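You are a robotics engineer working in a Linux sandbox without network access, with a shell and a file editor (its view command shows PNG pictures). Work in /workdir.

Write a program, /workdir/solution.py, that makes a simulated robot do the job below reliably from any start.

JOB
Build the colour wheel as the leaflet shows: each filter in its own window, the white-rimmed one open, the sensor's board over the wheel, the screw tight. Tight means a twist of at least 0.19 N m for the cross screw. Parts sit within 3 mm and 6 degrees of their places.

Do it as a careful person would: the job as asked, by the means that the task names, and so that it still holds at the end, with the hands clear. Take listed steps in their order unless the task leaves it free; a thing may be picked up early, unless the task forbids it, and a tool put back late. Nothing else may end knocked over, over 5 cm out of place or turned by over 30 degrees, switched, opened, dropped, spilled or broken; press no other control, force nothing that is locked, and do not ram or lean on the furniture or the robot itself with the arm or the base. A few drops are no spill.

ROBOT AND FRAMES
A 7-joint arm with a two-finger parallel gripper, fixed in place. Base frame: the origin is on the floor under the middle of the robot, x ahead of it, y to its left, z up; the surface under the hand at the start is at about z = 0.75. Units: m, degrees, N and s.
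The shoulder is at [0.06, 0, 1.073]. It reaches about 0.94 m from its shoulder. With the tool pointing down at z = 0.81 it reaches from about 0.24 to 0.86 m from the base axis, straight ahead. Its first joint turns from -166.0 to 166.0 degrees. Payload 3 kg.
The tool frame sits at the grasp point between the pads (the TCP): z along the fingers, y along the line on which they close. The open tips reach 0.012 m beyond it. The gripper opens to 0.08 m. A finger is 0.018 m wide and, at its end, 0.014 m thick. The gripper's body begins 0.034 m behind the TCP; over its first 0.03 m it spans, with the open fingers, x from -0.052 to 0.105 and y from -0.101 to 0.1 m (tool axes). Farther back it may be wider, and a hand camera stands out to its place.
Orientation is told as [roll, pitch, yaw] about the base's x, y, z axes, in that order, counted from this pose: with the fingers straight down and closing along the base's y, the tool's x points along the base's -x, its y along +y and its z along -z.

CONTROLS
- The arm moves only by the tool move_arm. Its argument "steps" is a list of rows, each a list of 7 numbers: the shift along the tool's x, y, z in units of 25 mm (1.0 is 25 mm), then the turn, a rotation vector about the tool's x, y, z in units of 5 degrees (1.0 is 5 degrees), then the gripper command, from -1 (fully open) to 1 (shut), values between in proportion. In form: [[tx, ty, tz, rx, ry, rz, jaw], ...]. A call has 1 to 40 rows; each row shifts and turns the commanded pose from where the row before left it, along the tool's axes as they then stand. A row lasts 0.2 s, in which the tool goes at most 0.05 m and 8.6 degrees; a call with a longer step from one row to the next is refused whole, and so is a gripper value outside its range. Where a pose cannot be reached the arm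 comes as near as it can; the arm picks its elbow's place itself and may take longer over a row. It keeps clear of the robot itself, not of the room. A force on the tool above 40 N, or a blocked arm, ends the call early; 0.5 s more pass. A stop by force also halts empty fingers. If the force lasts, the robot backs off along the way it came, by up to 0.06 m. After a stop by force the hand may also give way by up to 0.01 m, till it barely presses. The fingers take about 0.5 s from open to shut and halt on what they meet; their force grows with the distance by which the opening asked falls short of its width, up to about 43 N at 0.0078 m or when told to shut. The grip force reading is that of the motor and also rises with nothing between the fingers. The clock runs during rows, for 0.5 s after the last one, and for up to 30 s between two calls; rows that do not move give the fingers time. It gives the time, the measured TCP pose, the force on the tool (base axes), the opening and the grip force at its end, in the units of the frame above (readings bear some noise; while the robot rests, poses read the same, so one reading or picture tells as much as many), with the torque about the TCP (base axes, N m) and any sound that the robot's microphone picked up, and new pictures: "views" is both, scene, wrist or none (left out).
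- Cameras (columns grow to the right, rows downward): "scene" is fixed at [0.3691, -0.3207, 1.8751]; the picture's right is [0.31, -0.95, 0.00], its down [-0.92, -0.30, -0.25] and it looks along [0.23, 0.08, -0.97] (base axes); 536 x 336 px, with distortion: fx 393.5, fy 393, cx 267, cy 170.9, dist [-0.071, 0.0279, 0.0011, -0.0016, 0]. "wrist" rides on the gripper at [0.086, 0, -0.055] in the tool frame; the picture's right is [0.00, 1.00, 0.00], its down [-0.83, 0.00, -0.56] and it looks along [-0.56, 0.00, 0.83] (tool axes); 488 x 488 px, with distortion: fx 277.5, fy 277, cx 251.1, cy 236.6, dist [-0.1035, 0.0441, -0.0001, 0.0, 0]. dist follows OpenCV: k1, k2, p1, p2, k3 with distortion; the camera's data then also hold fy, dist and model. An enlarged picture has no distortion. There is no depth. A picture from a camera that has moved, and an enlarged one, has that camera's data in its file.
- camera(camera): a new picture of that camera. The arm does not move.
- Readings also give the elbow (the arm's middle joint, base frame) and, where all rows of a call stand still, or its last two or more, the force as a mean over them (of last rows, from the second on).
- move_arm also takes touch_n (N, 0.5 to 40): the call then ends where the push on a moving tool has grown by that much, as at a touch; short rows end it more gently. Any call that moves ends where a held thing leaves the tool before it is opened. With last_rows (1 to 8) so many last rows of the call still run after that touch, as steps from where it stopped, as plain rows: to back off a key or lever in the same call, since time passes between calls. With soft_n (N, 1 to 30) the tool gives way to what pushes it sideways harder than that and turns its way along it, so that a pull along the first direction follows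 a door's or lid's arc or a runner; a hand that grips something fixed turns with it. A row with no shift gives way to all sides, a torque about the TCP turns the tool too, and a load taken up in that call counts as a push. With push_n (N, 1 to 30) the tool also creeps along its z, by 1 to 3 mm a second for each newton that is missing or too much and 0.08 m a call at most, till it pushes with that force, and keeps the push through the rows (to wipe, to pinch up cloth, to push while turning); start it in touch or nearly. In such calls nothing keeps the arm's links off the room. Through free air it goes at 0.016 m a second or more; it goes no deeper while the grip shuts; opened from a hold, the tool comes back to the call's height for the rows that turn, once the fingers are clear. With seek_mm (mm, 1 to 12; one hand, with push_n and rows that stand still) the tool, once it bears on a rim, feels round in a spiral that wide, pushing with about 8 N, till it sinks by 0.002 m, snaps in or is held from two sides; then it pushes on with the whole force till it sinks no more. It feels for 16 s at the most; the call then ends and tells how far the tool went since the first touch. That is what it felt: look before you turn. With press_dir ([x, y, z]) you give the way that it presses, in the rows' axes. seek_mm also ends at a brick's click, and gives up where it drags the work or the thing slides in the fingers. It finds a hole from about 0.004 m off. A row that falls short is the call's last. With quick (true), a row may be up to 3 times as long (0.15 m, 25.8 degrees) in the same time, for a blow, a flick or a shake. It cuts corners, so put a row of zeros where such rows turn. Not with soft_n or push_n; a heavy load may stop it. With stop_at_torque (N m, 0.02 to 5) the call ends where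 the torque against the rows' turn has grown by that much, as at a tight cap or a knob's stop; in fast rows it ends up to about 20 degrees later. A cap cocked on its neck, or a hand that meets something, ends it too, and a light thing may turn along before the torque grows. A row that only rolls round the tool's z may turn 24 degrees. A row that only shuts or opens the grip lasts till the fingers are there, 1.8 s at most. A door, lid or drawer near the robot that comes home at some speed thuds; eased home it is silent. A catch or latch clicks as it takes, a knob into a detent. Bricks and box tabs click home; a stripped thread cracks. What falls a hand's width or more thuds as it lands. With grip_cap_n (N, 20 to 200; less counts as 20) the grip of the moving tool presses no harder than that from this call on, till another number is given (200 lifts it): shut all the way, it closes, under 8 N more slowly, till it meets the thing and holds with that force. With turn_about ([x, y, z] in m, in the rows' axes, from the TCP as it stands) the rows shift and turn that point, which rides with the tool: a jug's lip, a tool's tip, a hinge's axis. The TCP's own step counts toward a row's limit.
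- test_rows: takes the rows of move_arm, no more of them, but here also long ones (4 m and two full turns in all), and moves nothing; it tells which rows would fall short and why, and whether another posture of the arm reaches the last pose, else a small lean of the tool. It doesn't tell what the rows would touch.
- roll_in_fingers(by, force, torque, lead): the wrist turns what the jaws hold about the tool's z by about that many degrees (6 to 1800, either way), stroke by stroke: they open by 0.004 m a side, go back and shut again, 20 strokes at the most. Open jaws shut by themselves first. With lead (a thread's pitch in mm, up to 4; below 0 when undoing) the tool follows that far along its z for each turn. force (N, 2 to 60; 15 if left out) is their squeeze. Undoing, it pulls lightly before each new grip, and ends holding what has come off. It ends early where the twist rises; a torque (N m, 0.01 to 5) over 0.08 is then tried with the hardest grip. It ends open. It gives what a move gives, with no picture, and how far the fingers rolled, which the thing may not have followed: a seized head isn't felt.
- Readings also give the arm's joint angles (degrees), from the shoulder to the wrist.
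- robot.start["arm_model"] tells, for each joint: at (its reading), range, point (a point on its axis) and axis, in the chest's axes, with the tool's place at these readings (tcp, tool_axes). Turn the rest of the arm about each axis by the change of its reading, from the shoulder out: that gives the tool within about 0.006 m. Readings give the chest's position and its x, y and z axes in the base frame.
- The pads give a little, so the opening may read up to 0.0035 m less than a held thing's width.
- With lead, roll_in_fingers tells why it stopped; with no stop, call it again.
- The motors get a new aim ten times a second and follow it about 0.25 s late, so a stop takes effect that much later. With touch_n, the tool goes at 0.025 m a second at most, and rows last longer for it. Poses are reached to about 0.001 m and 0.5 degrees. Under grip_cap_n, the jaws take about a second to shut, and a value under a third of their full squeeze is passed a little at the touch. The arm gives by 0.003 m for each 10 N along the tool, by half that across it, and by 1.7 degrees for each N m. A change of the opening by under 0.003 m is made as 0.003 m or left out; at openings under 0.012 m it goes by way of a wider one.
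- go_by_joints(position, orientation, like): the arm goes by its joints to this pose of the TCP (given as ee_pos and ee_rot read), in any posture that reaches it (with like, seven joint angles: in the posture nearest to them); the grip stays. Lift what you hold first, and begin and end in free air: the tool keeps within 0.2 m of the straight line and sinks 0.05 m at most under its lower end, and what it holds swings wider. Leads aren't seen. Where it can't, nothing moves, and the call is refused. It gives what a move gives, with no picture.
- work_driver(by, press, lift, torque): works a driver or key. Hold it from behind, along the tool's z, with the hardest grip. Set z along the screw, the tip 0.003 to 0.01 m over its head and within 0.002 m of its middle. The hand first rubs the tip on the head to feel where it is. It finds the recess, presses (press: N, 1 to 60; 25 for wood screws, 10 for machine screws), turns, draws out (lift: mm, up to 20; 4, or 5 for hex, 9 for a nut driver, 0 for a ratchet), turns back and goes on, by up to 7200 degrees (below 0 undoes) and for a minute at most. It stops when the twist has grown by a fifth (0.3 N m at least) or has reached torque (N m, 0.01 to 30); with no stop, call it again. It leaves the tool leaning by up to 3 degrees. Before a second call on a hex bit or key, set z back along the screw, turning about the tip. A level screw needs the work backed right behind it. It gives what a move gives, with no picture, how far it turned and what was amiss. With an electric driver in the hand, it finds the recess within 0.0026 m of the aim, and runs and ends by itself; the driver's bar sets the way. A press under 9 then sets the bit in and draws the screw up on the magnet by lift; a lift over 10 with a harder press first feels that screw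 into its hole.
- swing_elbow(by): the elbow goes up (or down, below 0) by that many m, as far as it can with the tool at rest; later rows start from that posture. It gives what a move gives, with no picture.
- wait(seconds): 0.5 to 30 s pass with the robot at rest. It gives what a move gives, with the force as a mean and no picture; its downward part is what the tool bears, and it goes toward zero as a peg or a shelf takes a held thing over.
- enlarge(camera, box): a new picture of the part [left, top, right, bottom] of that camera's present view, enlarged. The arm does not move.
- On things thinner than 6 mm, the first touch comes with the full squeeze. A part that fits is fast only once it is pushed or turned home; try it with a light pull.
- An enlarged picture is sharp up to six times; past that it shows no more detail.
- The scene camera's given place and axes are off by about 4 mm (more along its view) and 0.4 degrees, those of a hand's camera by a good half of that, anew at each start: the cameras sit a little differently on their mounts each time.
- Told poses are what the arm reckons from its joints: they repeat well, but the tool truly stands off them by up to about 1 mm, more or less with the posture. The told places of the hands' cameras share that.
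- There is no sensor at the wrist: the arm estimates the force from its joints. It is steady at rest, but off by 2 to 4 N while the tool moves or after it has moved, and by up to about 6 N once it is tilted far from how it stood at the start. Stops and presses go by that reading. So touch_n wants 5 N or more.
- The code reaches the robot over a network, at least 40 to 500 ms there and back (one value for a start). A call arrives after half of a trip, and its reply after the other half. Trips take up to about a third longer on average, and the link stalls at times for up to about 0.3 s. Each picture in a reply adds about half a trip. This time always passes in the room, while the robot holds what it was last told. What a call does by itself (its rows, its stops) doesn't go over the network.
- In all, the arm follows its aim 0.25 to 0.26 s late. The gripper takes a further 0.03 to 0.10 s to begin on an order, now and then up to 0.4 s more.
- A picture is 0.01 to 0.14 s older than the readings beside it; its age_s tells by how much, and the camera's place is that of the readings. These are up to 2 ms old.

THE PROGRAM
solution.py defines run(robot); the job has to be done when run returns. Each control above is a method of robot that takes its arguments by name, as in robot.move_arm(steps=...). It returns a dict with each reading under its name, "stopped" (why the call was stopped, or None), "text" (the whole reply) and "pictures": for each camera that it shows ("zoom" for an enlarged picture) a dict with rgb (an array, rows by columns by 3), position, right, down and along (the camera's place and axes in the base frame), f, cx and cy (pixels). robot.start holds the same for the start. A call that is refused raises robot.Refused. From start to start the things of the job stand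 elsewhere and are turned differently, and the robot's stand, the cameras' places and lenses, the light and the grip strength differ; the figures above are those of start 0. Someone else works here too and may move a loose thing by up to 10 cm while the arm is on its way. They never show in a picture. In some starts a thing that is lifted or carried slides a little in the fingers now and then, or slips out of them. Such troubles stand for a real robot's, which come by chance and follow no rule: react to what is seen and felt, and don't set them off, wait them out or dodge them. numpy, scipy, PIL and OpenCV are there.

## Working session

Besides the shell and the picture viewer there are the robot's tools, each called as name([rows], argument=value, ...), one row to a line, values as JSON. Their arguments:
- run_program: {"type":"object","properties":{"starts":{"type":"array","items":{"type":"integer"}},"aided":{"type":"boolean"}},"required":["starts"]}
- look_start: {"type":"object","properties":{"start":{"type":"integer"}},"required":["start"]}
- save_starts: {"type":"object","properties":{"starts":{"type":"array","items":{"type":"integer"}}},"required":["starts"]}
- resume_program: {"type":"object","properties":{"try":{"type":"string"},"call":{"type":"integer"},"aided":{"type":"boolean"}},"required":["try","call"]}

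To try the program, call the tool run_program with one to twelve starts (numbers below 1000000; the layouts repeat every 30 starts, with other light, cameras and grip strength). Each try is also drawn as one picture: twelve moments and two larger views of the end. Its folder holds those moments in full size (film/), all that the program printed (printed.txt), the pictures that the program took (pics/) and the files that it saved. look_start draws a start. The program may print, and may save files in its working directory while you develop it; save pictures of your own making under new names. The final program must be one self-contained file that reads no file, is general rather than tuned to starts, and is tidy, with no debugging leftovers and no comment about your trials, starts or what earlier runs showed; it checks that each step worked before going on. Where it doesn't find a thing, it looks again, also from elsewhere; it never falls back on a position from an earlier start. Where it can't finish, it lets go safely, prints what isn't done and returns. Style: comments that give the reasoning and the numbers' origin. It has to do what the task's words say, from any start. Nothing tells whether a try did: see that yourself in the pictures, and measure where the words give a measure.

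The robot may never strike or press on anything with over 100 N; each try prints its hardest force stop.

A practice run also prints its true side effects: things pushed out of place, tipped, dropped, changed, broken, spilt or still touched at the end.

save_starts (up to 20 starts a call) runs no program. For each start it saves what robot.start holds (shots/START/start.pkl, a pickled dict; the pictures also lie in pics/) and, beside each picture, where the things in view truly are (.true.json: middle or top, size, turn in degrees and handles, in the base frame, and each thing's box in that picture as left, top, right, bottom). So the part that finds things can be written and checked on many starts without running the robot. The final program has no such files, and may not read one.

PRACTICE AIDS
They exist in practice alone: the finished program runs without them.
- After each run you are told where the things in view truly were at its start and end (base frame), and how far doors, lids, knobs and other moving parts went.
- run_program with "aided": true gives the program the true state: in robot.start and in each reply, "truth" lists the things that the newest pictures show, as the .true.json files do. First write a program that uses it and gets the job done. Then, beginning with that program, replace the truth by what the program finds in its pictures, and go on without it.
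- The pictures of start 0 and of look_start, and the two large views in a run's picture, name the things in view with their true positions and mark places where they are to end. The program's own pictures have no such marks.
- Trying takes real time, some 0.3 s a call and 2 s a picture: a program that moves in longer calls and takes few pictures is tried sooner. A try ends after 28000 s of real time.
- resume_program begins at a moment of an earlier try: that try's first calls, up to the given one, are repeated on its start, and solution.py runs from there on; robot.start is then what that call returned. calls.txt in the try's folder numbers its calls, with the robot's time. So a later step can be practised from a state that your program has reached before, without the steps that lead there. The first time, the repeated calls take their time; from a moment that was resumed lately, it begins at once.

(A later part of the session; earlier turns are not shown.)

```bash
cd /workdir && cat src/60_survey.py src/70_room.py
```

```text
# ----------------------------------------------------------------------------
# Finding things on the table.
# ----------------------------------------------------------------------------

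def table_bearings(picture, shoulder):
    """Between which directions from the shoulder the green table lies within reach."""
    angles, radii = np.meshgrid(np.arange(-140, 141, 2.0), np.arange(400, 881, 20.0))
    points = np.stack([shoulder[0] + radii * np.cos(np.radians(angles)),
                       shoulder[1] + radii * np.sin(np.radians(angles)), TABLE + 0 * radii], -1)
    view = View(picture, np.eye(4))     # the lens's slight distortion does not matter here
    green = is_table(*hsv(sample(cv2.blur(view.rgb, (3, 3)), view.project(points))))
    green &= view.shows(points.reshape(-1, 3)).reshape(green.shape)
    if green.sum() < 100:
        return -110.0, 110.0
    return tuple(np.percentile(angles[green], [6, 94]))


class Chart:
    """A grid over the arm's surroundings, onto which views are laid."""

    CELL = 4.0

    def __init__(self, views):
        self.views = views
        eyes = np.array([view.eye[:2] for view in views])
        low, high = eyes.min(0) - 500, eyes.max(0) + 500
        self.xy = np.stack(np.meshgrid(np.arange(low[0], high[0], self.CELL),
                                       np.arange(low[1], high[1], self.CELL)), -1)

    def share(self, test, height):
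        """For each cell at that height, the share of the views in which its colour passes."""
        points = np.dstack([self.xy, np.full(self.xy.shape[:2], TABLE + height)])
        votes = np.zeros((*self.xy.shape[:2], 2), np.float32)
        for view in self.views:
            marks = np.dstack([test(*hsv(view.rgb)) & view.open, view.open]).astype(np.float32)
            votes += sample(marks, view.project(points).clip(-9, 9999))
        return votes[..., 0] / np.maximum(votes[..., 1], 0.5)

    def patches(self, test, height, size, allowed=None, yaws=range(0, 180, 5), count=3):
        """The best places for a rectangle of a colour that has other colours round it."""
        share = self.share(test, height)
        rim = 16
        n = int((np.hypot(*size) / 2 + 1.5 * rim) / self.CELL)
        offsets = self.CELL * np.stack(np.meshgrid(*[np.arange(-n, n + 1)] * 2), -1)
        best, best_yaw = np.full(share.shape, -1.0), np.zeros(share.shape)
        for yaw in yaws:
            outside = (np.abs(offsets @ turn(z=yaw)[:2, :2]) - np.array(size) / 2).max(-1)
            inner, ring = outside < 0, (outside >= 0) & (outside < rim)
            score = cv2.filter2D(share, -1, inner / inner.sum() - ring / ring.sum())
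            best_yaw[score > best] = yaw
            best = np.maximum(best, score)
        if allowed is not None:
            best[~allowed(self.xy)] = -1
        found = []
        while len(found) < count and best.max() > 0.15:
            cell = np.unravel_index(best.argmax(), best.shape)
            found.append(upright(*self.xy[cell], TABLE, best_yaw[cell]))
            best[np.linalg.norm(self.xy - self.xy[cell], axis=-1) < max(size) / 2] = -1
        return found

    def table(self):
        """The outline of the table's top, as far as it was seen."""
        green = ndimage.binary_opening(self.share(is_table, 0) > 0.6, iterations=4)
        labels, _ = ndimage.label(green)
        sizes = np.bincount(labels[green], minlength=2)
        large = green & (sizes[labels] > 0.2 * sizes.max())
        return cv2.convexHull(self.xy[large].astype(np.float32))

    def stand(self):
        fits = [fit(self.views, STAND, pose @ turn(z=half) @ shift(-25), [20, 20, 3, 0, 0, 8],
                    reach=8, pivot=(25, 0, PLATE_TOP))
                for pose in self.patches(is_pale, PLATE_TOP, (210, 156)) for half in (0, 180)]
        pose, share = max(fits, key=lambda item: item[1], default=(None, 0))
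        return pose if share > 0.6 else None    # turned the wrong way, half the edges still fit

    def leaflet(self, stand):
        """Its foot is a pale strip somewhere behind the stand."""
        def behind(xy):
            return (np.abs((xy - stand[:2, 3]) @ stand[:2, :2] - [25, 280]) < [300, 170]).all(-1)

        fits = [fit(self.views, LEAFLET, foot @ shift(y=-22) @ LEAFLET_SLOPE, [15, 5, 8, 1, 2, 2], 8)
                for foot in self.patches(is_pale, 12, (420, 30), behind,
                                         yaw_of(stand) + np.arange(-30, 31, 2.0))]
        return max(fits, key=lambda item: item[1], default=(None, 0))[0]

    def solid(self, shape, test):
        """Where a tall thing of one colour stands: its silhouette covers that colour best."""
        gains = [(2.0 * test(*hsv(view.rgb)) - 1) * view.open for view in self.views]
        size = np.ptp(shape.hulls[0], axis=0)

        def cover(x, y, arc):       # the yaw is counted in mm along the thing's end
            pose = upright(x, y, TABLE, np.degrees(2 * arc / size[0]))
            return sum(gain[view.silhouette(shape, pose)].sum()
                       for view, gain in zip(self.views, gains)
                       if carry(inv(view.pose) @ pose, shape.hulls[0])[:, 2].min() > 100), pose

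        def climb(place, steps):
            best = cover(*place)
            for step in steps:
                moving = True
                while moving:
                    moving = False
                    for move in step * np.vstack([np.eye(3), -np.eye(3)]):
                        trial = cover(*(place + move))
                        if trial[0] > best[0]:
                            best, place, moving = trial, place + move, True
            return *best, place

        starts = [climb(np.r_[pose[:2, 3], np.radians(yaw) * size[0] / 2], [30, 12])
                  for pose in self.patches(test, size[2] / 2, size[:2], yaws=range(0, 180, 30),
                                           count=4) for yaw in (0, 60, 120)]
        if not starts:
            return None
        score, pose, _ = climb(max(starts, key=lambda item: item[0])[2], [6, 3, 1.5])
        return pose if score > 0 else None


def painted(view, part, pose):
    """Whether the part's colours are seen where they would be at that pose."""
    colours = [(view.colour(carry(pose, points), part.shape is FILTER_SHAPE), test)
               for points, test in part.paint]
    passed = [test(*hsv(colour)) for colour, test in colours if colour is not None]
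    return bool(passed) and all(passed)


class Blob:
    """Something small that lies on the table: its place, its width and its pixels' colours."""

    def __init__(self, place, size, colours, range_):
        self.place, self.size, self.range = place, size, range_
        self.colours = hsv(colours)
        # No part is higher than 30 mm, and the wide ones no higher than 16.
        self.shape = Shape(99).cylinder(size / 2, 0, 30 if size < 65 else 16)

    def unlike(self, part):
        """About 0 if the blob has the part's size and colours, 1 and more if it hasn't."""
        share = [np.mean(test(*self.colours)) for _, test in part.paint]
        if part is SENSOR:      # from the side, its black body shows more than its board
            share.insert(0, min(np.mean(is_dark(*self.colours)) * 2, share[1] * 3))
        return 2 * abs(np.log(self.size / part.size)) + 3 * max(0.0, 0.5 - share[0])


def find_blobs(view, table, known):
    """What differs from the table in a view, leaving out the known things."""
    free = np.zeros(view.open.shape, np.uint8)
    pixels = np.stack(np.meshgrid(*map(np.arange, view.size)), -1)
    ground = view.on_plane(pixels, TABLE).reshape(-1, 3)
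    top = Shape(1e3).prism(table[:, 0], 0, 2 * TABLE)
    free = view.open & (top.distance(ground) < -4).reshape(free.shape)
    for shape, pose in known:
        if carry(inv(view.pose) @ pose, np.vstack(shape.hulls))[:, 2].max() > 50:
            free &= ~ndimage.binary_dilation(view.silhouette(shape, pose), iterations=3)
    green = free & is_table(*hsv(view.rgb))
    if green.sum() < 500:
        return []
    # In logarithms a shadow shifts all three channels alike and leaves the tint as it was.
    logs = np.log(cv2.GaussianBlur(view.rgb.astype(np.float32), (0, 0), 0.8) + 10)
    backdrop = np.median(logs[green], axis=0)
    for _ in range(2):
        change = logs - backdrop
        light = change.mean(2)
        odd = (np.linalg.norm(change - light[..., None], axis=2) > 0.13) | (light > 0.4)
        odd |= light < -0.75
        bare = (green & ~ndimage.binary_dilation(odd, iterations=2)).astype(np.float32)
        backdrop = backdrop + (cv2.blur(change * bare[..., None], (61, 61))
                               / (cv2.blur(bare, (61, 61))[..., None] + 0.02))
    odd = ndimage.binary_opening(odd & free, np.ones((2, 2)))
    labels, count = ndimage.label(ndimage.binary_fill_holes(
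        ndimage.binary_closing(odd, iterations=2)))
    blobs = []
    for label in range(1, count + 1):
        inside = labels == label
        place = view.on_plane(pixels[inside].mean(0), TABLE + 9)
        slant = unit(place - view.eye) @ view.pose[:3, 2]
        size = 2 * np.sqrt(inside.sum() * slant / np.pi) / view.scale(place)
        if 6 < size < 180 and (inside & odd).sum() > 8:
            blobs.append(Blob(place - 9 * UP, size, view.rgb[inside & odd],
                              length(place - view.eye)))
    return blobs


# ----------------------------------------------------------------------------
# Keeping clear: grips and ways for the hand among the things on the table.
# ----------------------------------------------------------------------------

PLAY = 10.0             # the jaws open this much wider than a part
# Close to the table, the hand can lean this far before its box or its camera touches.
LOW_LEANS = (-48, 28)
BODY_CLOUD = boxes_cloud(BODY_BOXES, 10)


@functools.lru_cache(maxsize=None)
def finger_cloud(gap):
    return boxes_cloud(finger_boxes(gap), 5)


class Grip:
    """A way to take a part: the jaws' opening and the tool's pose in the part's frame.

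    Leaning the fingers outwards lengthens the reach, from 800 mm to 895 mm at 48 degrees.
    short, rise: the pads stop short of the part's axis, or higher up than usual.
    roll, aside: the jaws come down rolled, or wide open and to one side (-1 or 1). As
        they shut they draw the part straight, as they do when they meet flat faces askew;
        `shut` is the tool's pose then.
    """

    def __init__(self, part, yaw, lean=0, short=0, rise=0, roll=0, aside=0):
        def tool_at(yaw, roll):
            cos, sin, _ = heading(lean)
            height = part.tips + rise + TIP * cos + (PAD - 2) * abs(sin)    # rounded corners
            tool = tool_pose(UP * height - heading(yaw) * (PADS[2] * sin + short), yaw, lean)
            tool = tool @ about_pads(x=roll)
            across = carry(inv(tool), part.corners[part.corners[:, 2] > part.tips])[:, 1]
            return tool @ shift(y=(across.max() + across.min()) / 2), np.ptp(across) + PLAY

        self.askew = wrap(yaw, part.faces) if part.faces else 0
        self.shut, _ = tool_at(yaw - self.askew, 0)
        tool, needed = tool_at(yaw, roll)
        self.opening = FULL_GAP if aside else needed
        self.tool = tool @ shift(y=aside * (self.opening - needed) / 2)
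        self.cost = (abs(self.askew) / 5 + abs(short) / 2 + abs(rise) / 3 + abs(roll) / 3
                     + 4 * abs(aside))
        # How much of the part's height lies between the pads, in mm.
        flat = part.width / 3 if part.faces == 90 else 0
        flank = (np.outer(np.arange(part.tips, part.height - 1, 0.25), UP)
                 - heading(yaw - self.askew) * np.clip(short, -flat, flat))
        self.overlap = (np.abs(carry(inv(self.shut), flank) - PADS).max(1) < PAD - 0.5).sum() / 4


def hover(part, pose, tool, room=8.0):
    """The tool's pose lifted till the fingertips are clear above the part."""
    tips = carry(tool, finger_cloud(part.width))[:, 2].min()
    return shift(z=carry(pose, part.corners)[:, 2].max() + room - tips) @ tool


class Room:
    """What is known to stand on the table."""

    def __init__(self, hand):
        self.hand = hand
        self.table = None
        self.stand = None
        self.fixtures = {}      # shape: pose
        self.fitted = {}        # part: pose
        self.blobs = []         # whatever lies about loose
        self.snags = []         # tool poses on the way to which the hand met something unknown

    def known(self):
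        return [*self.fixtures.items(), (STAND, self.stand), (FOOT, self.stand),
                *((part.shape, pose) for part, pose in self.fitted.items())]

    def seat(self, part):
        """Where the part belongs. The wheel has play on its shaft, and its windows with it."""
        if part in FILTERS.values():
            return self.fitted[WHEEL] @ inv(WHEEL.seat) @ part.seat
        return self.stand @ part.seat

    def notice(self, view, recognised=()):
        """Replace the loose things that a view should show by those that it does."""
        def in_sight(blob):
            ball = blob.place + ring(blob.size / 2 + 10, 0)
            return view.shows(ball).all() and sample(
                view.open.astype(np.uint8), view.project(ball)[None]).all()

        fresh = [blob for blob in find_blobs(view, self.table, self.known() + list(recognised))
                 if length((blob.place - self.hand.shoulder)[:2]) < 930]
        self.blobs = [blob for blob in self.blobs if not in_sight(blob)] + fresh
        return fresh

    def forget(self, part, pose):
        """Drop the blobs that were this part, which is about to be gripped."""
        self.blobs = [blob for blob in self.blobs
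                      if length((blob.place - pose[:3, 3])[:2]) > part.radius + 12]

    def distance(self, points, horizon=30.0):
        """The least distance of the points from the things, if it is under the horizon."""
        low, high = points.min(0) - horizon, points.max(0) + horizon
        least = horizon
        for shape, pose in self.known() + [(blob.shape, shift(*blob.place)) for blob in self.blobs]:
            corners = carry(pose, shape.bounds)
            if (corners.max(0) > low).all() and (corners.min(0) < high).all():
                least = min(least, shape.distance(carry(inv(pose), points)).min())
        return least

    def clearance(self, tool, opening, load=None):
        """How much room the hand has at a pose. Its body and the arm are less well known
        than the fingers, so they are given 4 and 10 mm more. `load`: points of a held part.
        """
        fingers = finger_cloud(round(opening))
        body = carry(tool, BODY_CLOUD)
        return min(self.distance(carry(tool, fingers if load is None else np.r_[fingers, load])),
                   self.distance(body) - 4, body[:, 2].min() - TABLE - 4,
                   self.distance(self.hand.arm(tool), 100) - ARM_RADIUS - 10)

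    def ease(self, tool, opening):
        """How good a pose is for work: roomy, and well inside the arm's and last joint's range.

        Below zero it is of no use. The first 2 mm of room matter most, and 7 mm are enough.
        """
        twist = abs(self.hand.twist(tool))
        leeway = min(self.hand.spare_reach(tool) - 3, (TWIST_LIMIT - twist) / 2)
        if leeway > -30:
            leeway = min(leeway, self.clearance(tool, opening) - 0.5)
        return (min(leeway, 7) + 4 * min(leeway, 2)) * (1 - twist / 400)

    def hidden(self, point, eye):
        return any(shape.hides(carry(inv(pose), [point]), carry(inv(pose), eye))[0]
                   for shape, pose in self.known())

    def rate(self, part, pose, grip):
        """A grip's ease, and what it costs in risks and in further handling."""
        tool = pose @ grip.tool
        fingers = carry(tool, finger_cloud(round(grip.opening)))
        graze = min(fingers[:, 2].min() - TABLE,
                    part.shape.distance(carry(inv(pose), fingers)).min())
        ease = min(self.ease(tool, grip.opening), 30 * graze, 10 * (grip.overlap - 2.5),
                   5 * self.hand.spare_reach(shift(z=part.clear + 15) @ tool))
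        cost = grip.cost + length(swing_of(tool)) / 6
        if ease > 0:
            eye = (hover(part, pose, tool) @ self.hand.mount)[:3, 3]
            cost += 4 * self.hidden(carry(pose, part.middle), eye)
            cost += 12 * any(length(as_six(inv(snag) @ tool)) < 25 for snag in self.snags)
        if tilt_of(pose) > 30:      # it should be possible to set it down upright
            lean = lean_of(grip.shut)
            cost += abs(lean - np.clip(lean, *LOW_LEANS))
        return ease, cost

    def plain_grips(self, part, pose, leans, seat=None):
        """Firm and straight grips, the best first; given a seat, those that serve there too."""
        @functools.lru_cache(maxsize=None)
        def ease_at_seat(yaw, lean):
            grip = Grip(part, yaw, lean)
            return max(self.ease(seat @ turned @ grip.tool, grip.opening) for turned in part.turns)

        options = []
        for lean, yaw in itertools.product(leans, range(0, 360, part.faces or 10)):
            grip = Grip(part, yaw, lean)
            ease, cost = self.rate(part, pose, grip)
            if ease > 0 and seat is not None:
                ease = min(ease, 4 * ease_at_seat(yaw % (part.period or 10), lean))
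            if ease > 0:
                options.append((ease - cost, grip))
        return [grip for _, grip in sorted(options, key=lambda option: -option[0])]

    def any_grips(self, part, pose):
        """Grips for a part that is far out, hemmed in or tipped over, the best first.

        The best plain grips, even if of no use, are improved by small random changes.
        """
        steps = np.array([5, 4, 2, 2, 6, 1])
        # Slender things would be pushed over by jaws that come from one side.
        sideways = 0 if part in (SCREW, DRIVER) else 1
        limits = [720, 180, 14, 10, 12 * sideways, sideways]

        @functools.lru_cache(maxsize=None)
        def rated(*numbers):
            grip = Grip(part, *numbers)
            if ((np.abs(numbers) > limits).any() or abs(grip.askew) > part.faces / 3.3
                    or length(swing_of(pose @ grip.tool)) > 66):
                return -np.inf, -np.inf, grip
            ease, cost = self.rate(part, pose, grip)
            return ease - cost, ease, grip

        starts = itertools.product(range(0, 360, part.faces or 15), range(-170, 180, 10), [0], [0],
                                   [0], [0])
        dice, options = np.random.default_rng(len(self.snags)), []
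        for best in sorted(starts, key=lambda numbers: -rated(*numbers)[0])[:10]:
            for _ in range(250):
                trial = tuple(best + steps * dice.integers(-2, 3, 6) * (dice.random(6) < 0.4))
                if rated(*trial)[0] > rated(*best)[0]:
                    best = trial
            options.append(rated(*best))
        return [grip for _, ease, grip in sorted(options, key=lambda option: -option[0]) if ease > 0]

    def free_spots(self, near, radius):
        """Spots on the table, in easy reach, with that much room round them; the nearest first."""
        spots = [np.r_[(self.hand.shoulder + out * heading(angle))[:2], TABLE]
                 for out in range(480, 741, 40) for angle in range(-140, 141, 4)]
        return sorted((spot for spot in spots
                       if cv2.pointPolygonTest(self.table, tuple(spot[:2]), True) > radius + 60
                       and self.distance(spot[None], radius) >= radius),
                      key=lambda spot: length(spot - near))

    def way(self, goal, load=None, margin=14.0):
        """Poses that lead straight up, across above all in between, and down to the goal."""
        hand = self.hand
        poses = hand.between(hand.aim, goal, 20)
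        heights = []
        for pose in poses:
            rise = next((rise for rise in range(0, 400, 8) if margin <= self.clearance(
                shift(z=rise) @ pose, hand.gap, load)), 400)
            heights.append(pose[2, 3] + rise)
        # No dips on the way, and each height is gained a step before it is needed.
        heights = ndimage.maximum_filter1d(heights, 3, mode="nearest")
        heights = np.minimum(np.maximum.accumulate(heights),
                             np.maximum.accumulate(heights[::-1])[::-1])
        raised = [shift(z=z - pose[2, 3]) @ pose for pose, z in zip(poses, heights)]
        return raised + [goal]
```

```bash
cd /workdir && cat src/80_job.py
```

```text
# ----------------------------------------------------------------------------
# Looking round.
# ----------------------------------------------------------------------------

LOOKOUT = TABLE + 325       # the hand passes over everything here; the leaflet is 280 high
LEVEL = [4, 4, 1, 0, 0, 6]      # slack of a fit for something that stands level


class Finder:
    """Moves the hand camera about to learn where things are."""

    def __init__(self, hand, room):
        self.hand, self.room = hand, room

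    def look_out(self, angle, radius):
        """Bring the camera high above a spot, tilted so that it looks nearly straight down."""
        hand = self.hand
        point = hand.shoulder + np.clip(radius, 430, 715) * heading(angle)
        goal = tool_pose([*point[:2], LOOKOUT], angle, -15)
        if self.room.stand is None:
            way = hand.between(shift(z=max(0, LOOKOUT - hand.aim[2, 3])) @ hand.aim, goal, 45)
        else:
            way = self.room.way(goal, margin=25)
        hand.move(way, rest=2)

    def look_over(self, point, aside=0.0):
        out = (point - self.hand.shoulder)[:2]
        self.look_out(bearing(out) + aside, length(out) + 40)

    def stations(self, aside=0.0):
        """Lookouts that cover the table in two sweeps; a view is some 60 degrees of arc wide."""
        hand = self.hand
        first, last = table_bearings(hand.robot.start["pictures"]["scene"], hand.shoulder)
        angles = np.linspace(first, last, int((last - first) / 32) + 2) + aside
        if bearing(hand.pose[:3, 3] - hand.shoulder) > angles.mean():
            angles = angles[::-1]
        return [(angle, 570) for angle in angles] + [(angle, 715) for angle in angles[::-1]]

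    def survey(self):
        """Find the stand, what must not be touched, and whatever lies about."""
        room, views = self.room, []
        for aside in (0, 16, -8):
            for station in self.stations(aside):
                self.look_out(*station)
                views.append(self.hand.look())
            chart = Chart(views)
            if room.stand is None:
                room.stand = chart.stand()
            if room.stand is not None:
                break
        else:
            raise Trouble("the stand with the motor's shaft is nowhere to be seen")
        room.table = chart.table()
        found = {LEAFLET: chart.leaflet(room.stand),
                 BLOCK: chart.solid(BLOCK_WITH_DRIVER, is_wood),
                 BIN: chart.solid(BIN, FILTER_TESTS["blue"]),
                 HOLDER: next(iter(chart.patches(is_wood, 10, (52, 40), count=1)), None)}
        room.fixtures = {shape: pose for shape, pose in found.items() if pose is not None}
        if BLOCK in room.fixtures:
            room.fixtures[DRIVER.shape] = room.fixtures[BLOCK] @ DRIVER.seat
        blobs = [blob for view in views for blob in room.notice(view)]
        room.blobs = []
        for blob in sorted(blobs, key=lambda blob: blob.range):
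            if all(length(blob.place - other.place) > 10 or blob.size > 1.3 * other.size
                   for other in room.blobs):
                room.blobs.append(blob)

    def look(self, point=None, radius=None, at=()):
        """A picture in which all known things but those looked at hide what is behind them."""
        view = self.hand.look(point, radius)
        view.blockers += [thing for thing in self.room.known() if thing[0] not in at]
        return view

    def close_up(self, part, pose, margin=10):
        return self.look(carry(pose, part.middle), part.extent + margin, at=[DRIVER.shape])

    def recognise(self, part, blob):
        """The part's pose if an enlarged picture shows that the blob is that part."""
        view = self.close_up(part, shift(*blob.place), 20)
        step = max(0.8, part.radius / 25)
        poses = [upright(*blob.place, yaw) for yaw in range(0, part.period or 1, 8)]
        guesses = search(view, part.shape, poses, grid(14 + part.radius / 5, step), step, 5)
        pose, share = best_fit([view], part.shape, guesses, LEVEL)
        if pose is None:
            return None
        if part is WHEEL:       # its nine windows differ by the white rim alone
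            pose = max((pose @ turn(z=40 * k) for k in range(9)),
                       key=lambda turned: painted(view, part, turned))
        return pose if share > 0.55 and painted(view, part, pose) else None

    def spot(self, part, view):
        """Look for the part among what a view shows."""
        blobs = sorted(self.room.notice(view), key=lambda blob: blob.unlike(part))
        for blob in blobs[:4]:
            pose = self.recognise(part, blob) if blob.unlike(part) < 1.5 else None
            if pose is not None:
                self.room.notice(view, [(part.shape, pose)])
                self.room.forget(part, pose)
                return pose
        return None

    def find(self, part, last_seen=None):
        """Look where the part or something like it was seen, then all over the table."""
        likely = sorted(self.room.blobs, key=lambda blob: blob.unlike(part))[:3]
        for place in [blob.place for blob in likely] if last_seen is None else [last_seen]:
            self.look_over(place)
            pose = self.spot(part, self.hand.look(place, 150 + part.radius))
            if pose is not None:
                return pose
        for aside in (0, 16):
            for station in self.stations(aside):
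                self.look_out(*station)
                pose = self.spot(part, self.hand.look())
                if pose is not None:
                    return pose
        raise Trouble("it is nowhere to be seen")

    def confirm(self, part, pose):
        """Measure a part from close by, just before it is gripped."""
        view = self.close_up(part, pose)
        if len(view.outline(part.shape, pose)[0]) < 40:
            return pose         # hidden from here, so the last measurement has to do
        if part is DRIVER:      # its tip is in a hole, in which it can lean by some 4 degrees
            leaning = [upright(*pose[:3, 3], yaw_of(pose)) @ turn(*by) for by in grid(6, 0.6)]
            guesses = search(view, part.shape, leaning, np.zeros((1, 3)), 2)
            pose, share = best_fit([view], part.shape, guesses, [0, 0, 0, 2, 2, 0])
        else:
            guesses = search(view, part.shape, [pose], grid(6, 0.6), 0.6)
            pose, share = best_fit([view], part.shape, guesses, LEVEL, 1.5, part.middle, True)
        if share < 0.45 or part in FILTERS.values() and not painted(view, part, pose):
            raise Trouble("it is no longer where it was")
        return pose

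    def find_fixture(self, shape, name):
        """Measure the tool block or the holder anew, and search the table if it has gone."""
        for aside in (0, -14, 14):
            pose = self.room.fixtures.get(shape)
            if pose is not None:
                self.look_over(pose[:3, 3], aside)
                view = self.look(carry(pose, shape.bounds.mean(0)), length(shape.bounds[0]) + 40,
                                 at=[shape])
                guesses = search(view, shape, [pose @ turn(z=yaw) for yaw in range(-12, 13, 3)],
                                 grid(20, 2), 2)
                pose, share = best_fit([view], shape, guesses, LEVEL, reach=3)
                if share > 0.5:
                    self.room.fixtures[shape] = pose
                    return pose
            self.survey()
        raise Trouble(f"the {name} is nowhere to be seen")


# ----------------------------------------------------------------------------
# Picking up, carrying and setting down.
# ----------------------------------------------------------------------------

class Handler:
    """Grips parts and moves them about."""

    def __init__(self, robot):
        self.robot = robot
        self.hand = Hand(robot)
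        self.room = Room(self.hand)
        self.finder = Finder(self.hand, self.room)
        self.held = None        # the pose, in the tool's frame, of the part in the fingers

    def choose_grip(self, pose, grips):
        """The first of the grips that the arm itself finds in reach."""
        return next((grip for grip in grips[:12] if self.hand.can_reach(pose @ grip.tool)), None)

    def go(self, goal, part=None):
        """Take the hand, and the part in it, to a pose in free air."""
        load = None if part is None else carry(self.held, part.cloud)
        if not self.hand.move(self.room.way(goal, load), pace=45 if part is None else 25, rest=2):
            raise Trouble("the hand did not get where it was to go")

    def steer(self, goal, tolerance=0.3):
        """Bring the tool gently to a pose, as exactly as its sticking joints allow."""
        for _ in range(5):
            if not self.hand.move([goal], pace=5, rest=2, touch_n=12):
                self.room.snags.append(goal)
                raise Trouble("the hand met something in its way")
            if length((goal - self.hand.pose)[:3, 3] * [1, 1, 0.5]) < tolerance:
                break

    def reach_round(self, part, pose, grip):
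        """Bring the open fingers round the part, looking again on the way. Gives its pose."""
        self.hand.opening = grip.opening
        self.go(hover(part, pose, pose @ grip.tool))
        pose = self.finder.confirm(part, pose)
        self.steer(hover(part, pose, pose @ grip.tool), 2.0)
        self.steer(pose @ grip.tool, 0.6)
        return pose

    def pick(self, part, pose, grip, lift=12 * UP):
        hand = self.hand
        pose = self.reach_round(part, pose, grip)
        if grip.opening == FULL_GAP:        # one finger sweeps the part along, so go slowly
            for opening in np.arange(FULL_GAP - 7, part.width, -7):
                hand.set_jaw(opening, rest=1)
        hand.set_jaw(0)
        self.held = inv(hand.pose) @ pose @ grip.tool @ inv(grip.shut)
        hand.move([shift(*lift) @ hand.aim], pace=8, rest=2)
        self.measure_held(part)

    def measure_held(self, part):
        """See how the part sits in the fingers; it may have slid since it was last seen."""
        hand = self.hand
        if hand.gap < part.width / 3:
            raise Trouble("it is not in the fingers")
        view = self.finder.close_up(part, hand.pose @ self.held, 12)
        tool = hand.tool_in(view)
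        tilted = [tool @ about_pads(*angles) @ self.held
                  for angles in itertools.product((0, -4, 4), (0, -5, 5), (0,))]
        guesses = search(view, part.shape, tilted, grid(5, 0.5, tool[:3, [0, 2]].T), 0.5)
        slack = [1, 1, 1, 3, 3, 3 if part.period else 0]
        views = [view]
        if part is DRIVER:      # its tip matters most, and is small in a picture of the whole
            views.append(self.finder.look(guesses[0][:3, 3], 20, at=[DRIVER.shape]))
        pose, share = best_fit(views, part.shape, guesses + tilted[:1], slack, reach=1.0,
                               pivot=carry(inv(self.held), PADS))
        if share < 0.4:
            raise Trouble("it does not sit in the fingers as it was gripped")
        self.held = inv(tool) @ pose

    def lower(self, tool, force=8):
        """Go straight down to a pose's height or a touch. Tells how far above it that ended."""
        hand = self.hand
        hand.move([shift(z=tool[2, 3] - hand.aim[2, 3]) @ hand.aim], pace=2, rest=2, touch_n=force)
        return hand.pose[2, 3] - tool[2, 3]

    def let_go(self, part, pose):
        hand = self.hand
        hand.set_jaw(max(hand.gap, part.width) + PLAY)
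        self.held = None
        hand.move([hover(part, pose, hand.aim, 14)], pace=12, rest=2)

    def best_turn(self, part, seat):
        """Of the turns in which the held part fits a seat, the one that suits the arm best."""
        eases = [self.room.ease(seat @ turned @ inv(self.held), part.width + PLAY)
                 for turned in part.turns]
        for best in np.argsort(eases)[::-1][:8]:
            if self.hand.can_reach(seat @ part.turns[best] @ inv(self.held)):
                return part.turns[best]
        raise Trouble("the arm cannot bring it to its place as it is held")

    def park(self, part):
        """Set the held part down on a free spot, as upright as the grip allows.

        A part that is upside down is laid on its side first. Gives its pose.
        """
        hand, room = self.hand, self.room
        lean = lean_of(inv(self.held))
        lean = np.clip(lean - 90 * np.sign(lean) * (abs(lean) > 100), *LOW_LEANS)
        load = np.vstack([carry(self.held, part.corners), finger_cloud(part.width)])
        now = carry(hand.pose, PADS)
        for spot in room.free_spots(now, part.extent + 45)[:12]:
            for twist in sorted(range(-110, 111, 22), key=lambda twist: abs(twist - hand.wound)):
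                tool = hand.posed(spot, twist, np.zeros(3)) @ turn(y=-lean)
                tool = shift(z=TABLE - carry(tool, load)[:, 2].min()) @ tool
                pose = tool @ self.held
                if room.ease(tool, hand.gap + PLAY) <= 0 or not hand.can_reach(tool):
                    continue
                if part.faces and tilt_of(pose) < 30 and not room.plain_grips(
                        part, upright(*pose[:2, 3], TABLE, yaw_of(pose)), [0], room.seat(part)):
                    continue
                self.go(shift(z=12) @ tool, part)
                self.lower(shift(z=-2) @ tool)
                self.let_go(part, pose)
                return pose
        raise Trouble("there is no free spot to set it down on")
```

```bash
cd /workdir && cat src/90_job.py; cat tmp/x_log.py; cat tmp/t_grip.py; cat tmp/ed.py tmp/mk.sh tmp/lg.sh tmp/fv.py
```

```text
# ----------------------------------------------------------------------------
# The job.
# ----------------------------------------------------------------------------

HEAD = 13.9                 # from the screw's tip to the underside of its head
SCREW_HOME = DISC.seat[2, 3] + DISC.height - HEAD
PITCH = 1.0
TORQUE = 0.3


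class Job(Handler):
    """Fits the parts and tightens the screw."""

    def measure_base(self, part):
        """Measure what the part goes onto from where the hand is, which cancels its errors."""
        hand, room = self.hand, self.room
        on_wheel = part in FILTERS.values()
        shape, pose = (WHEEL.shape, room.fitted[WHEEL]) if on_wheel else (STAND, room.stand)
        mouth = carry(room.seat(part), UP * part.entry)
        views = [self.finder.look(at=[shape, FOOT]), self.finder.look(mouth, 30, at=[shape, FOOT])]
        for view in views:
            view.blockers.append((part.shape, hand.tool_in(view) @ self.held))
        guesses = search(views[0], shape, [pose], grid(5, 0.7), 0.7) + [pose]
        slack = [2, 2, 1, 1, 1, 3] if on_wheel else [2, 2, 1, 0.3, 0.3, 0.4]
        pose, share = best_fit(views, shape, guesses, slack, pivot=carry(inv(pose), mouth))
        if share < 0.4:
            raise Trouble("its seat is not where it was")
        if on_wheel:
            room.fitted[WHEEL] = pose
        else:
            room.stand = pose

    def place(self, part):
        """Lower the held part onto its seat, and aim anew if it catches on the way."""
        room = self.room
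        turned = self.best_turn(part, room.seat(part))

        def tool_at(height):
            return room.seat(part) @ shift(z=height) @ turned @ inv(self.held)

        self.go(tool_at(part.clear + 12), part)
        for _ in range(3):
            self.measure_held(part)
            self.measure_base(part)
            self.steer(tool_at(part.clear + 6), 2.0)
            self.steer(tool_at(part.entry + 2.5))
            short = self.lower(tool_at(-0.5))
            if short < 3.5:
                return
            self.hand.move([shift(z=part.clear + 12 - short) @ self.hand.aim], pace=8, rest=2)
        raise Trouble(f"it catches {short:.0f} mm above its seat")

    def inspect(self, part, guess):
        """The pose of a part that has been let go on the stand."""
        view = self.finder.close_up(part, guess)
        guesses = search(view, part.shape, [guess], grid(8, 0.5, UP[None]), 0.5) + [guess]
        pose, share = best_fit([view], part.shape, guesses, [1, 1, 1, 2, 2, 3 if part.period else 0],
                               reach=1.5, pivot=part.middle)
        if share < 0.4:
            raise Trouble("it is not on its seat")
        return pose

    def fetch(self, part):
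        """Get the part into a grip that serves at its seat, setting it down between if need be."""
        room, last_seen = self.room, None
        for _ in range(4):
            pose = self.finder.find(part, last_seen)
            grip = self.choose_grip(pose, room.plain_grips(part, pose, (0, 8, -8, 18, -18),
                                                           room.seat(part)))
            if grip is not None:
                return self.pick(part, pose, grip)
            grip = self.choose_grip(pose, room.any_grips(part, pose))
            if grip is None:
                break
            self.pick(part, pose, grip)
            if part is SCREW and abs(lean_of(grip.shut)) < 55:
                return          # there is room to lean at its seat, and it topples easily
            last_seen = self.park(part)[:3, 3]
        raise Trouble("the hand cannot get at it")

    def recover(self, part):
        """After a mishap, get the hand into free air with nothing in it."""
        hand = self.hand
        hand.move([shift(z=part.clear + 15) @ hand.aim], pace=8, rest=2)
        if self.held is not None and hand.gap > part.width / 3:
            self.park(part)
        self.held = None

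    def install(self, part):
        for _ in range(5):
            try:
                self.fetch(part)
                self.place(part)
                guess = self.hand.pose @ self.held
                self.let_go(part, guess)
                self.room.fitted[part] = self.inspect(part, guess)
                return
            except Trouble as trouble:
                print(f"{part.name}: {trouble}")
                self.recover(part)
        raise Trouble(f"the {part.name} could not be fitted")

    # The screw -------------------------------------------------------------

    def run_down(self):
        """Roll the screw in with the fingertips, till they are about to meet the disc's hub."""
        hand, room = self.hand, self.room
        hold = Grip(SCREW, 45, rise=HEAD - SCREW.tips)
        for _ in range(5):
            height = (inv(room.stand) @ room.fitted[SCREW])[2, 3]
            turns = (height - SCREW_HOME - 0.8) / PITCH
            if turns < 0.8:
                return
            head = carry(room.fitted.pop(SCREW), UP * HEAD)
            pose = upright(*(head - UP * HEAD), bearing(head - hand.shoulder))
            pose = self.reach_round(SCREW, pose, hold)
            hand.read(self.robot.roll_in_fingers(by=float(360 * min(turns, 2.5)), lead=PITCH))
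            hand.restart_aim()
            self.let_go(SCREW, pose)
            room.fitted[SCREW] = self.inspect(SCREW, pose)
        raise Trouble("the screw does not take the thread")

    def draw_driver(self, socket, hold):
        _, bottom, mouth = SOCKETS[socket]
        pose = self.room.fixtures[DRIVER.shape]
        self.pick(DRIVER, pose, hold, (mouth - bottom + 12) * pose[:3, 2])
        del self.room.fixtures[DRIVER.shape]

    def stow_driver(self, socket, yaw):
        """Stand the screwdriver in a hole. It is let go only when its tip is at the bottom."""
        hand = self.hand
        name, bottom, mouth = SOCKETS[socket]
        foot = upright(*self.room.fixtures[socket][:2, 3], TABLE, yaw)
        self.go(shift(z=mouth + 14) @ foot @ inv(self.held), DRIVER)
        self.measure_held(DRIVER)
        # In a leaning grip the camera sees poorly how far off the tip is: feel along that line.
        line = unit(np.cross(hand.pose[:3, 1], UP))
        for aside in (0, -2.5, 2.5, -5, 5, -7.5, 7.5):
            tool = shift(*(aside * line)) @ foot @ inv(self.held)
            self.steer(shift(z=mouth + 5) @ tool, 0.6)
            if 2.5 < self.lower(shift(z=bottom - 7) @ tool) < 9.5:
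                break
            hand.move([shift(z=tool[2, 3] + mouth + 5 - hand.aim[2, 3]) @ hand.aim], pace=5)
        else:
            raise Trouble(f"the screwdriver does not go into the {name}")
        pose = shift(z=bottom) @ foot
        if socket is HOLDER:
            # It would fall to one side in the shallow hole. Lean it gently to the near side.
            leaning = turn(*(3 * heading(bearing(pose[:3, 3] - hand.shoulder) - yaw - 90)))
            hand.move([pose @ leaning @ inv(pose) @ hand.aim], pace=3, rest=2)
            pose = pose @ leaning
        self.let_go(DRIVER, pose)
        self.room.fixtures[DRIVER.shape] = pose

    def grip_on_driver(self, plain):
        pose = self.room.fixtures.pop(DRIVER.shape)
        hold = self.choose_grip(pose, self.room.plain_grips(DRIVER, pose, [0]) if plain else self.room.any_grips(DRIVER, pose))
        self.room.fixtures[DRIVER.shape] = pose
        return hold

    def aim_driver(self):
        hand = self.hand
        head = carry(self.room.fitted[SCREW], UP * SCREW.height)
        tool = hand.posed(head, 0, np.zeros(3))

        def tool_at(height):
            return shift(*(head + UP * height - carry(tool, self.held[:3, 3]))) @ tool

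        self.go(tool_at(15), DRIVER)
        self.measure_held(DRIVER)
        self.steer(tool_at(5), 0.6)

    def drive(self):
        hand = self.hand
        for _ in range(6):
            self.aim_driver()
            reply = hand.read(self.robot.work_driver(by=3600, press=10, lift=4, torque=TORQUE))
            hand.restart_aim()
            hand.move([shift(z=15) @ hand.aim], pace=8, rest=2)
            if "twist" in (reply["stopped"] or "") and reply["turned"] < 20:
                return

    def tighten(self):
        room = self.room
        block = self.finder.find_fixture(BLOCK, "tool block")
        room.fixtures[DRIVER.shape] = block @ DRIVER.seat
        socket, yaw = BLOCK, yaw_of(block)
        if self.grip_on_driver(True) is None:
            far = self.grip_on_driver(False)
            holder = self.finder.find_fixture(HOLDER, "screw holder")
            socket = HOLDER
            yaw = bearing(holder[:3, 3] - self.hand.shoulder) + 90 - bearing(far.shut[:3, 1])
            self.draw_driver(BLOCK, far)
            self.stow_driver(HOLDER, yaw)
        self.draw_driver(socket, self.grip_on_driver(True))
        self.drive()
        self.stow_driver(socket, yaw)
        if socket is HOLDER:
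            self.draw_driver(HOLDER, far)
            self.stow_driver(BLOCK, yaw_of(block) + far.askew)


def run(robot):
    job = Job(robot)
    job.hand.calibrate()
    job.finder.survey()
    for part in PARTS:
        job.install(part)
        if part is SCREW:
            job.run_down()
            job.tighten()
# ---- development logging ----
import time as _time, pickle as _pickle, sys as _sys, traceback as _tb
_LOG=open('log.txt','w',buffering=1); _ST={'t':0,'pic':0,'call':0}
def _f(v):
    if isinstance(v,np.ndarray):
        if v.shape==(4,4): return '['+' '.join('%.2f'%x for x in as_six(v))+']'
        return '('+' '.join('%.1f'%x for x in v.ravel()[:6])+')'
    if isinstance(v,Part): return v.name
    if isinstance(v,Blob): return 'blob(%.0f %.0f d%.0f)'%(*v.place[:2],v.size)
    if isinstance(v,(float,np.floating)): return '%.2f'%v
    if isinstance(v,(tuple,list)): return ','.join(_f(x) for x in v[:4])
    if isinstance(v,(View,Job,Hand,Room,Shape)): return ''
    return str(v)
def L(*a): _LOG.write('%6.1f c%d '%(_ST['t'],_ST['call'])+' '.join(_f(x) for x in a)+'\n')
_print=print
def print(*a): L('PRINT',*a); _print(*a)
def _wrap(cls,name,extra=None):
    if not hasattr(cls,name): return
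    f=getattr(cls,name)
    def g(self,*a,**k):
        r=f(self,*a,**k); L(name,*a,'->',r,*(extra(self,a,r) if extra else [])); return r
    setattr(cls,name,g)
_FITS=[]
def _name(shape):
    for k,v in list(globals().items()):
        if v is shape: return k
        if isinstance(v,Part) and v.shape is shape: return k+'.shape'
    return 'open_pads()'
def _wrapfit(name):
    f=globals()[name]
    def g(views,shape,*a,**k):
        r=f(views,shape,*a,**k); who=_sys._getframe(1).f_code.co_name
        if not who.startswith('<') and r[0] is not None:
            L('  fit#%d'%len(_FITS),who,_name(shape),r[1],r[0]); _FITS.append((views[0].picture,views[0].pose,_name(shape),r[0],r[1],who,[(_name(s),p) for s,p in views[0].blockers[1:]],views[0].state))
        return r
    globals()[name]=g
_wrapfit('fit'); _wrapfit('best_fit')
_vi=View.__init__
def _vinit(self,picture,c):
    _vi(self,picture,c); self.picture=picture; self.state=dict(_ST)
View.__init__=_vinit
_CL=[c for c in list(globals().values()) if isinstance(c,type) and c.__name__ in ('Job','Finder','Handler','Assembly','Screwing','Fitter')]
_w1=_wrap
def _wrap(cls,name,extra=None):
    for c in (_CL if cls is Job else [cls]):
        if name in c.__dict__: _w1(c,name,extra)
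for _n in ('recognise','find','find_fixture','place','park','lower','tighten','seated','turn_over','swivel','drive'): _wrap(Job,_n)
_gi=Grip.__init__
def _ginit(s,part,*a,**k): _gi(s,part,*a,**k); s.n=[int(x) for x in a]
Grip.__init__=_ginit; Grip.__str__=lambda s:''
_wrap(Job,'choose_grip',lambda s,a,r:['GRIP',repr(r.n),'twist',s.hand.twist(a[0]@r.tool),'spare',s.hand.spare_reach(a[0]@r.tool),'clear',s.room.clearance(a[0]@r.tool,r.opening)] if r is not None else [])
_wrap(Job,'measure_held',lambda s,a,r:[FINGERS_DOWN@s.held,'gap',s.hand.gap])
_wrap(Job,'steer',lambda s,a,r:['miss',inv(a[0])@s.hand.pose])
_wrap(Job,'inspect',lambda s,a,r:['off',inv(s.room.seat(a[0]))@r] if isinstance(r,np.ndarray) else [])
_wrap(Job,'survey',lambda s,a,r:[s.room.stand]+list(s.room.fixtures.values())+s.room.blobs)
_wrap(Hand,'calibrate',lambda s,a,r:[s.correction])
def _names():
    d={}
    for k,v in list(globals().items()):
        if isinstance(v,(Shape,Part)): d[k]=v
        if isinstance(v,Part): d[k+'.shape']=v.shape
        if isinstance(v,type) and v.__module__==Job.__module__: d[k]=v
    d.update({'F'+k:v for k,v in FILTERS.items()}); return d
def save_state(job):
    ids={id(v):k for k,v in _names().items()}
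    class P(_pickle.Pickler):
        def persistent_id(s,o): return 'robot' if isinstance(o,_Robot) else ids.get(id(o))
    with open('state_%d.pkl'%_ST['call'],'wb') as f: P(f).dump((job,job.hand.robot.start))
def load_state(robot,f):
    d=_names(); d['robot']=robot
    class U(_pickle.Unpickler):
        def persistent_load(s,k): return d[k]
    job,robot.start=U(open('/workdir/runs/'+f,'rb')).load(); _ST['call']=int(f.split('_')[-1][:-4]); return job
def _mark(name):
    for c in _CL:
        if name in c.__dict__:
            def g(self,*a,_f=getattr(c,name),**k):
                L('>>>',name,*a); save_state(self); return _f(self,*a,**k)
            setattr(c,name,g)
for _n in ('install','run_down','drive','tighten','stow_driver','draw_driver'): _mark(_n)
class _Robot:
    def __init__(s,r): s._r=r
    def __getattr__(s,n):
        f=getattr(s._r,n)
        if n in('start','Refused'): return f
        def g(**k):
            o=f(**k); _ST['call']+=1; _ST['t']=o.get('time',_ST['t'])
            if 'finger_gap' in o: _ST['gap']=1000*o['finger_gap']
            if n=='test_rows': L('    test',repr(o.get('would fall short'))[:100],o['text'][:200].replace('\n',' | '))
            elif 'ee_pos' in o:
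                std=('time','ee_pos','ee_rot','contact_force','ft_torque','finger_gap','gripper_force','joint','elbow','chest','mean force','mean torque','hardest','stops so')
                rest=' | '.join(l for l in o['text'].split('\n') if not l.startswith(std))
                L('    '+n[:4],len(k.get('steps',[])),{a:b for a,b in k.items() if a!='steps'} or '',1000*np.array(o['ee_pos']),np.array(o['ee_rot']),'F',np.array(o['contact_force']),'gap %.1f'%(1000*o['finger_gap']),rest,'J',' '.join('%.0f'%q for q in o['joint angles']))
            return o
        return g
_run=run
def run(robot):
    try: _run(_Robot(robot))
    except Exception: L(_tb.format_exc()); _print('CRASH',_tb.format_exc()[-150:])
    finally:
        for i,x in enumerate(_FITS):
            p=dict(x[0]); p['rgb']=cv2.imencode('.png',np.asarray(p['rgb'],np.uint8))[1]; _FITS[i]=(p,*x[1:])
        _pickle.dump(_FITS,open('fits.pkl','wb')); L('END cpu',_time.process_time())
from dev import *
import time
LAY=pickle.load(open('lay.pkl','rb'))
class R: pass
def setup(s):
    r=R(); r.start=pickle.load(open(f'/workdir/shots/{s}/start.pkl','rb')); job=Job(r); job.hand.can_reach=lambda g:True
    stand,fx,T=LAY[s]; room=job.room; room.stand=stand
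    room.fixtures={eval(k):q for k,q in fx.items() if q is not None}; room.fixtures[DRIVER.shape]=room.fixtures[BLOCK]@DRIVER.seat
    return job,T
def stage(job,T,part):
    room=job.room; room.fitted={}; i=PARTS.index(part)
    for q in PARTS[:i]: room.fitted[q]=room.seat(q)
    room.blobs=[Blob(T[q.name][:3,3],q.size,np.zeros((1,3)),0) for q in PARTS[i+1:] if q.name in T]
if __name__=='__main__':
  for s in (map(int,sys.argv[1:]) if sys.argv[1:] else range(30)):
    if s==10: continue
    job,T=setup(s); out=[]
    for part in PARTS:
        if part.name not in T: continue
        stage(job,T,part); pose=T[part.name]
        if job.choose_grip(part,pose,LEANS if part is SCREW else LEANS[:5],job.room.seat(part)) is None:
            g=job.choose_grip(part,pose,LEANS)
            out.append('%s r%.0f %s'%(part.name.split()[0],np.hypot(pose[0,3]-60,pose[1,3]),'NONE' if g is None else 'l%.0f'%lean_of(g)))
    if out: print(s,', '.join(out),flush=True)
def sub(f,a,b):
    import glob
    f=glob.glob('/workdir/src/%s*'%f)[0] if '/' not in f else f
    s=open(f).read(); assert s.count(a)==1,(f,a,s.count(a)); open(f,'w').write(s.replace(a,b))


def between(f,a,b,new):
    import glob
    f=glob.glob('/workdir/src/%s*'%f)[0] if '/' not in f else f
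    s=open(f).read(); i=s.index(a); j=s.index(b,i) if b else len(s); open(f,'w').write(s[:i]+new+s[j:])
#!/bin/bash
# mk.sh run/state "python code"
printf "def run(robot):\n    job=load_state(robot,'$1'); h=job.hand; room=job.room\n    $2\n" > /workdir/tmp/x_res.py
cd /workdir; python3 build.py tmp/x_res.py tmp/x_log.py
#!/bin/bash
# lg.sh run pattern [width]
grep -hE "$2" /workdir/runs/${1/_/_start}/log.txt | sed -E 's/(inspect [a-z ]*)\[[^]]*\] -> \[[^]]*\]/\1/; s/(choose_grip [a-z ]*).*\] lean/\1 lean/; s/lower \[[^]]*\]/lower/; s/ +/ /g' | cut -c1-${3:-170}
from dev import *
def load(run):
    run=run if '/' in run else glob.glob('/workdir/runs/'+run.replace('_','_start'))[0]
    return pickle.load(open(run+'/fits.pkl','rb'))
def getfit(F,i):
    p,vp,name,pose,share,who,bl,st=F[i]
    p=dict(p); p['rgb']=cv2.imdecode(p['rgb'],1); v=View(p,np.eye(4)); v.pose=vp
    v.tool=v.told@inv(TOLD_MOUNT)
    if who!='calibrate': v.blockers=[(boxes_shape(finger_boxes(st.get('gap',80))+[((-21,21),(-102,102),(-70,-34))]),v.tool)]+[(eval(n),q) for n,q in bl]
    return v,eval(name),pose,share,who
if __name__=='__main__':
    ims=[];k=float(os.environ.get('K',0.8))
    for a in sys.argv[1:]:
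        if '_' in a: F=load(a); continue
        raw=a.endswith('r'); a=a.rstrip('r')
        v,sh,pose,share,who=getfit(F,int(a)); im=draw(v,[] if raw else [(sh,pose)],k,.8)
        cv2.putText(im,f'{a} {who} {share:.2f}',(3,14),0,.5,(255,255,0),1); ims.append(im)
    sheet(ims,min(len(ims),int(os.environ.get('N',4))))
```

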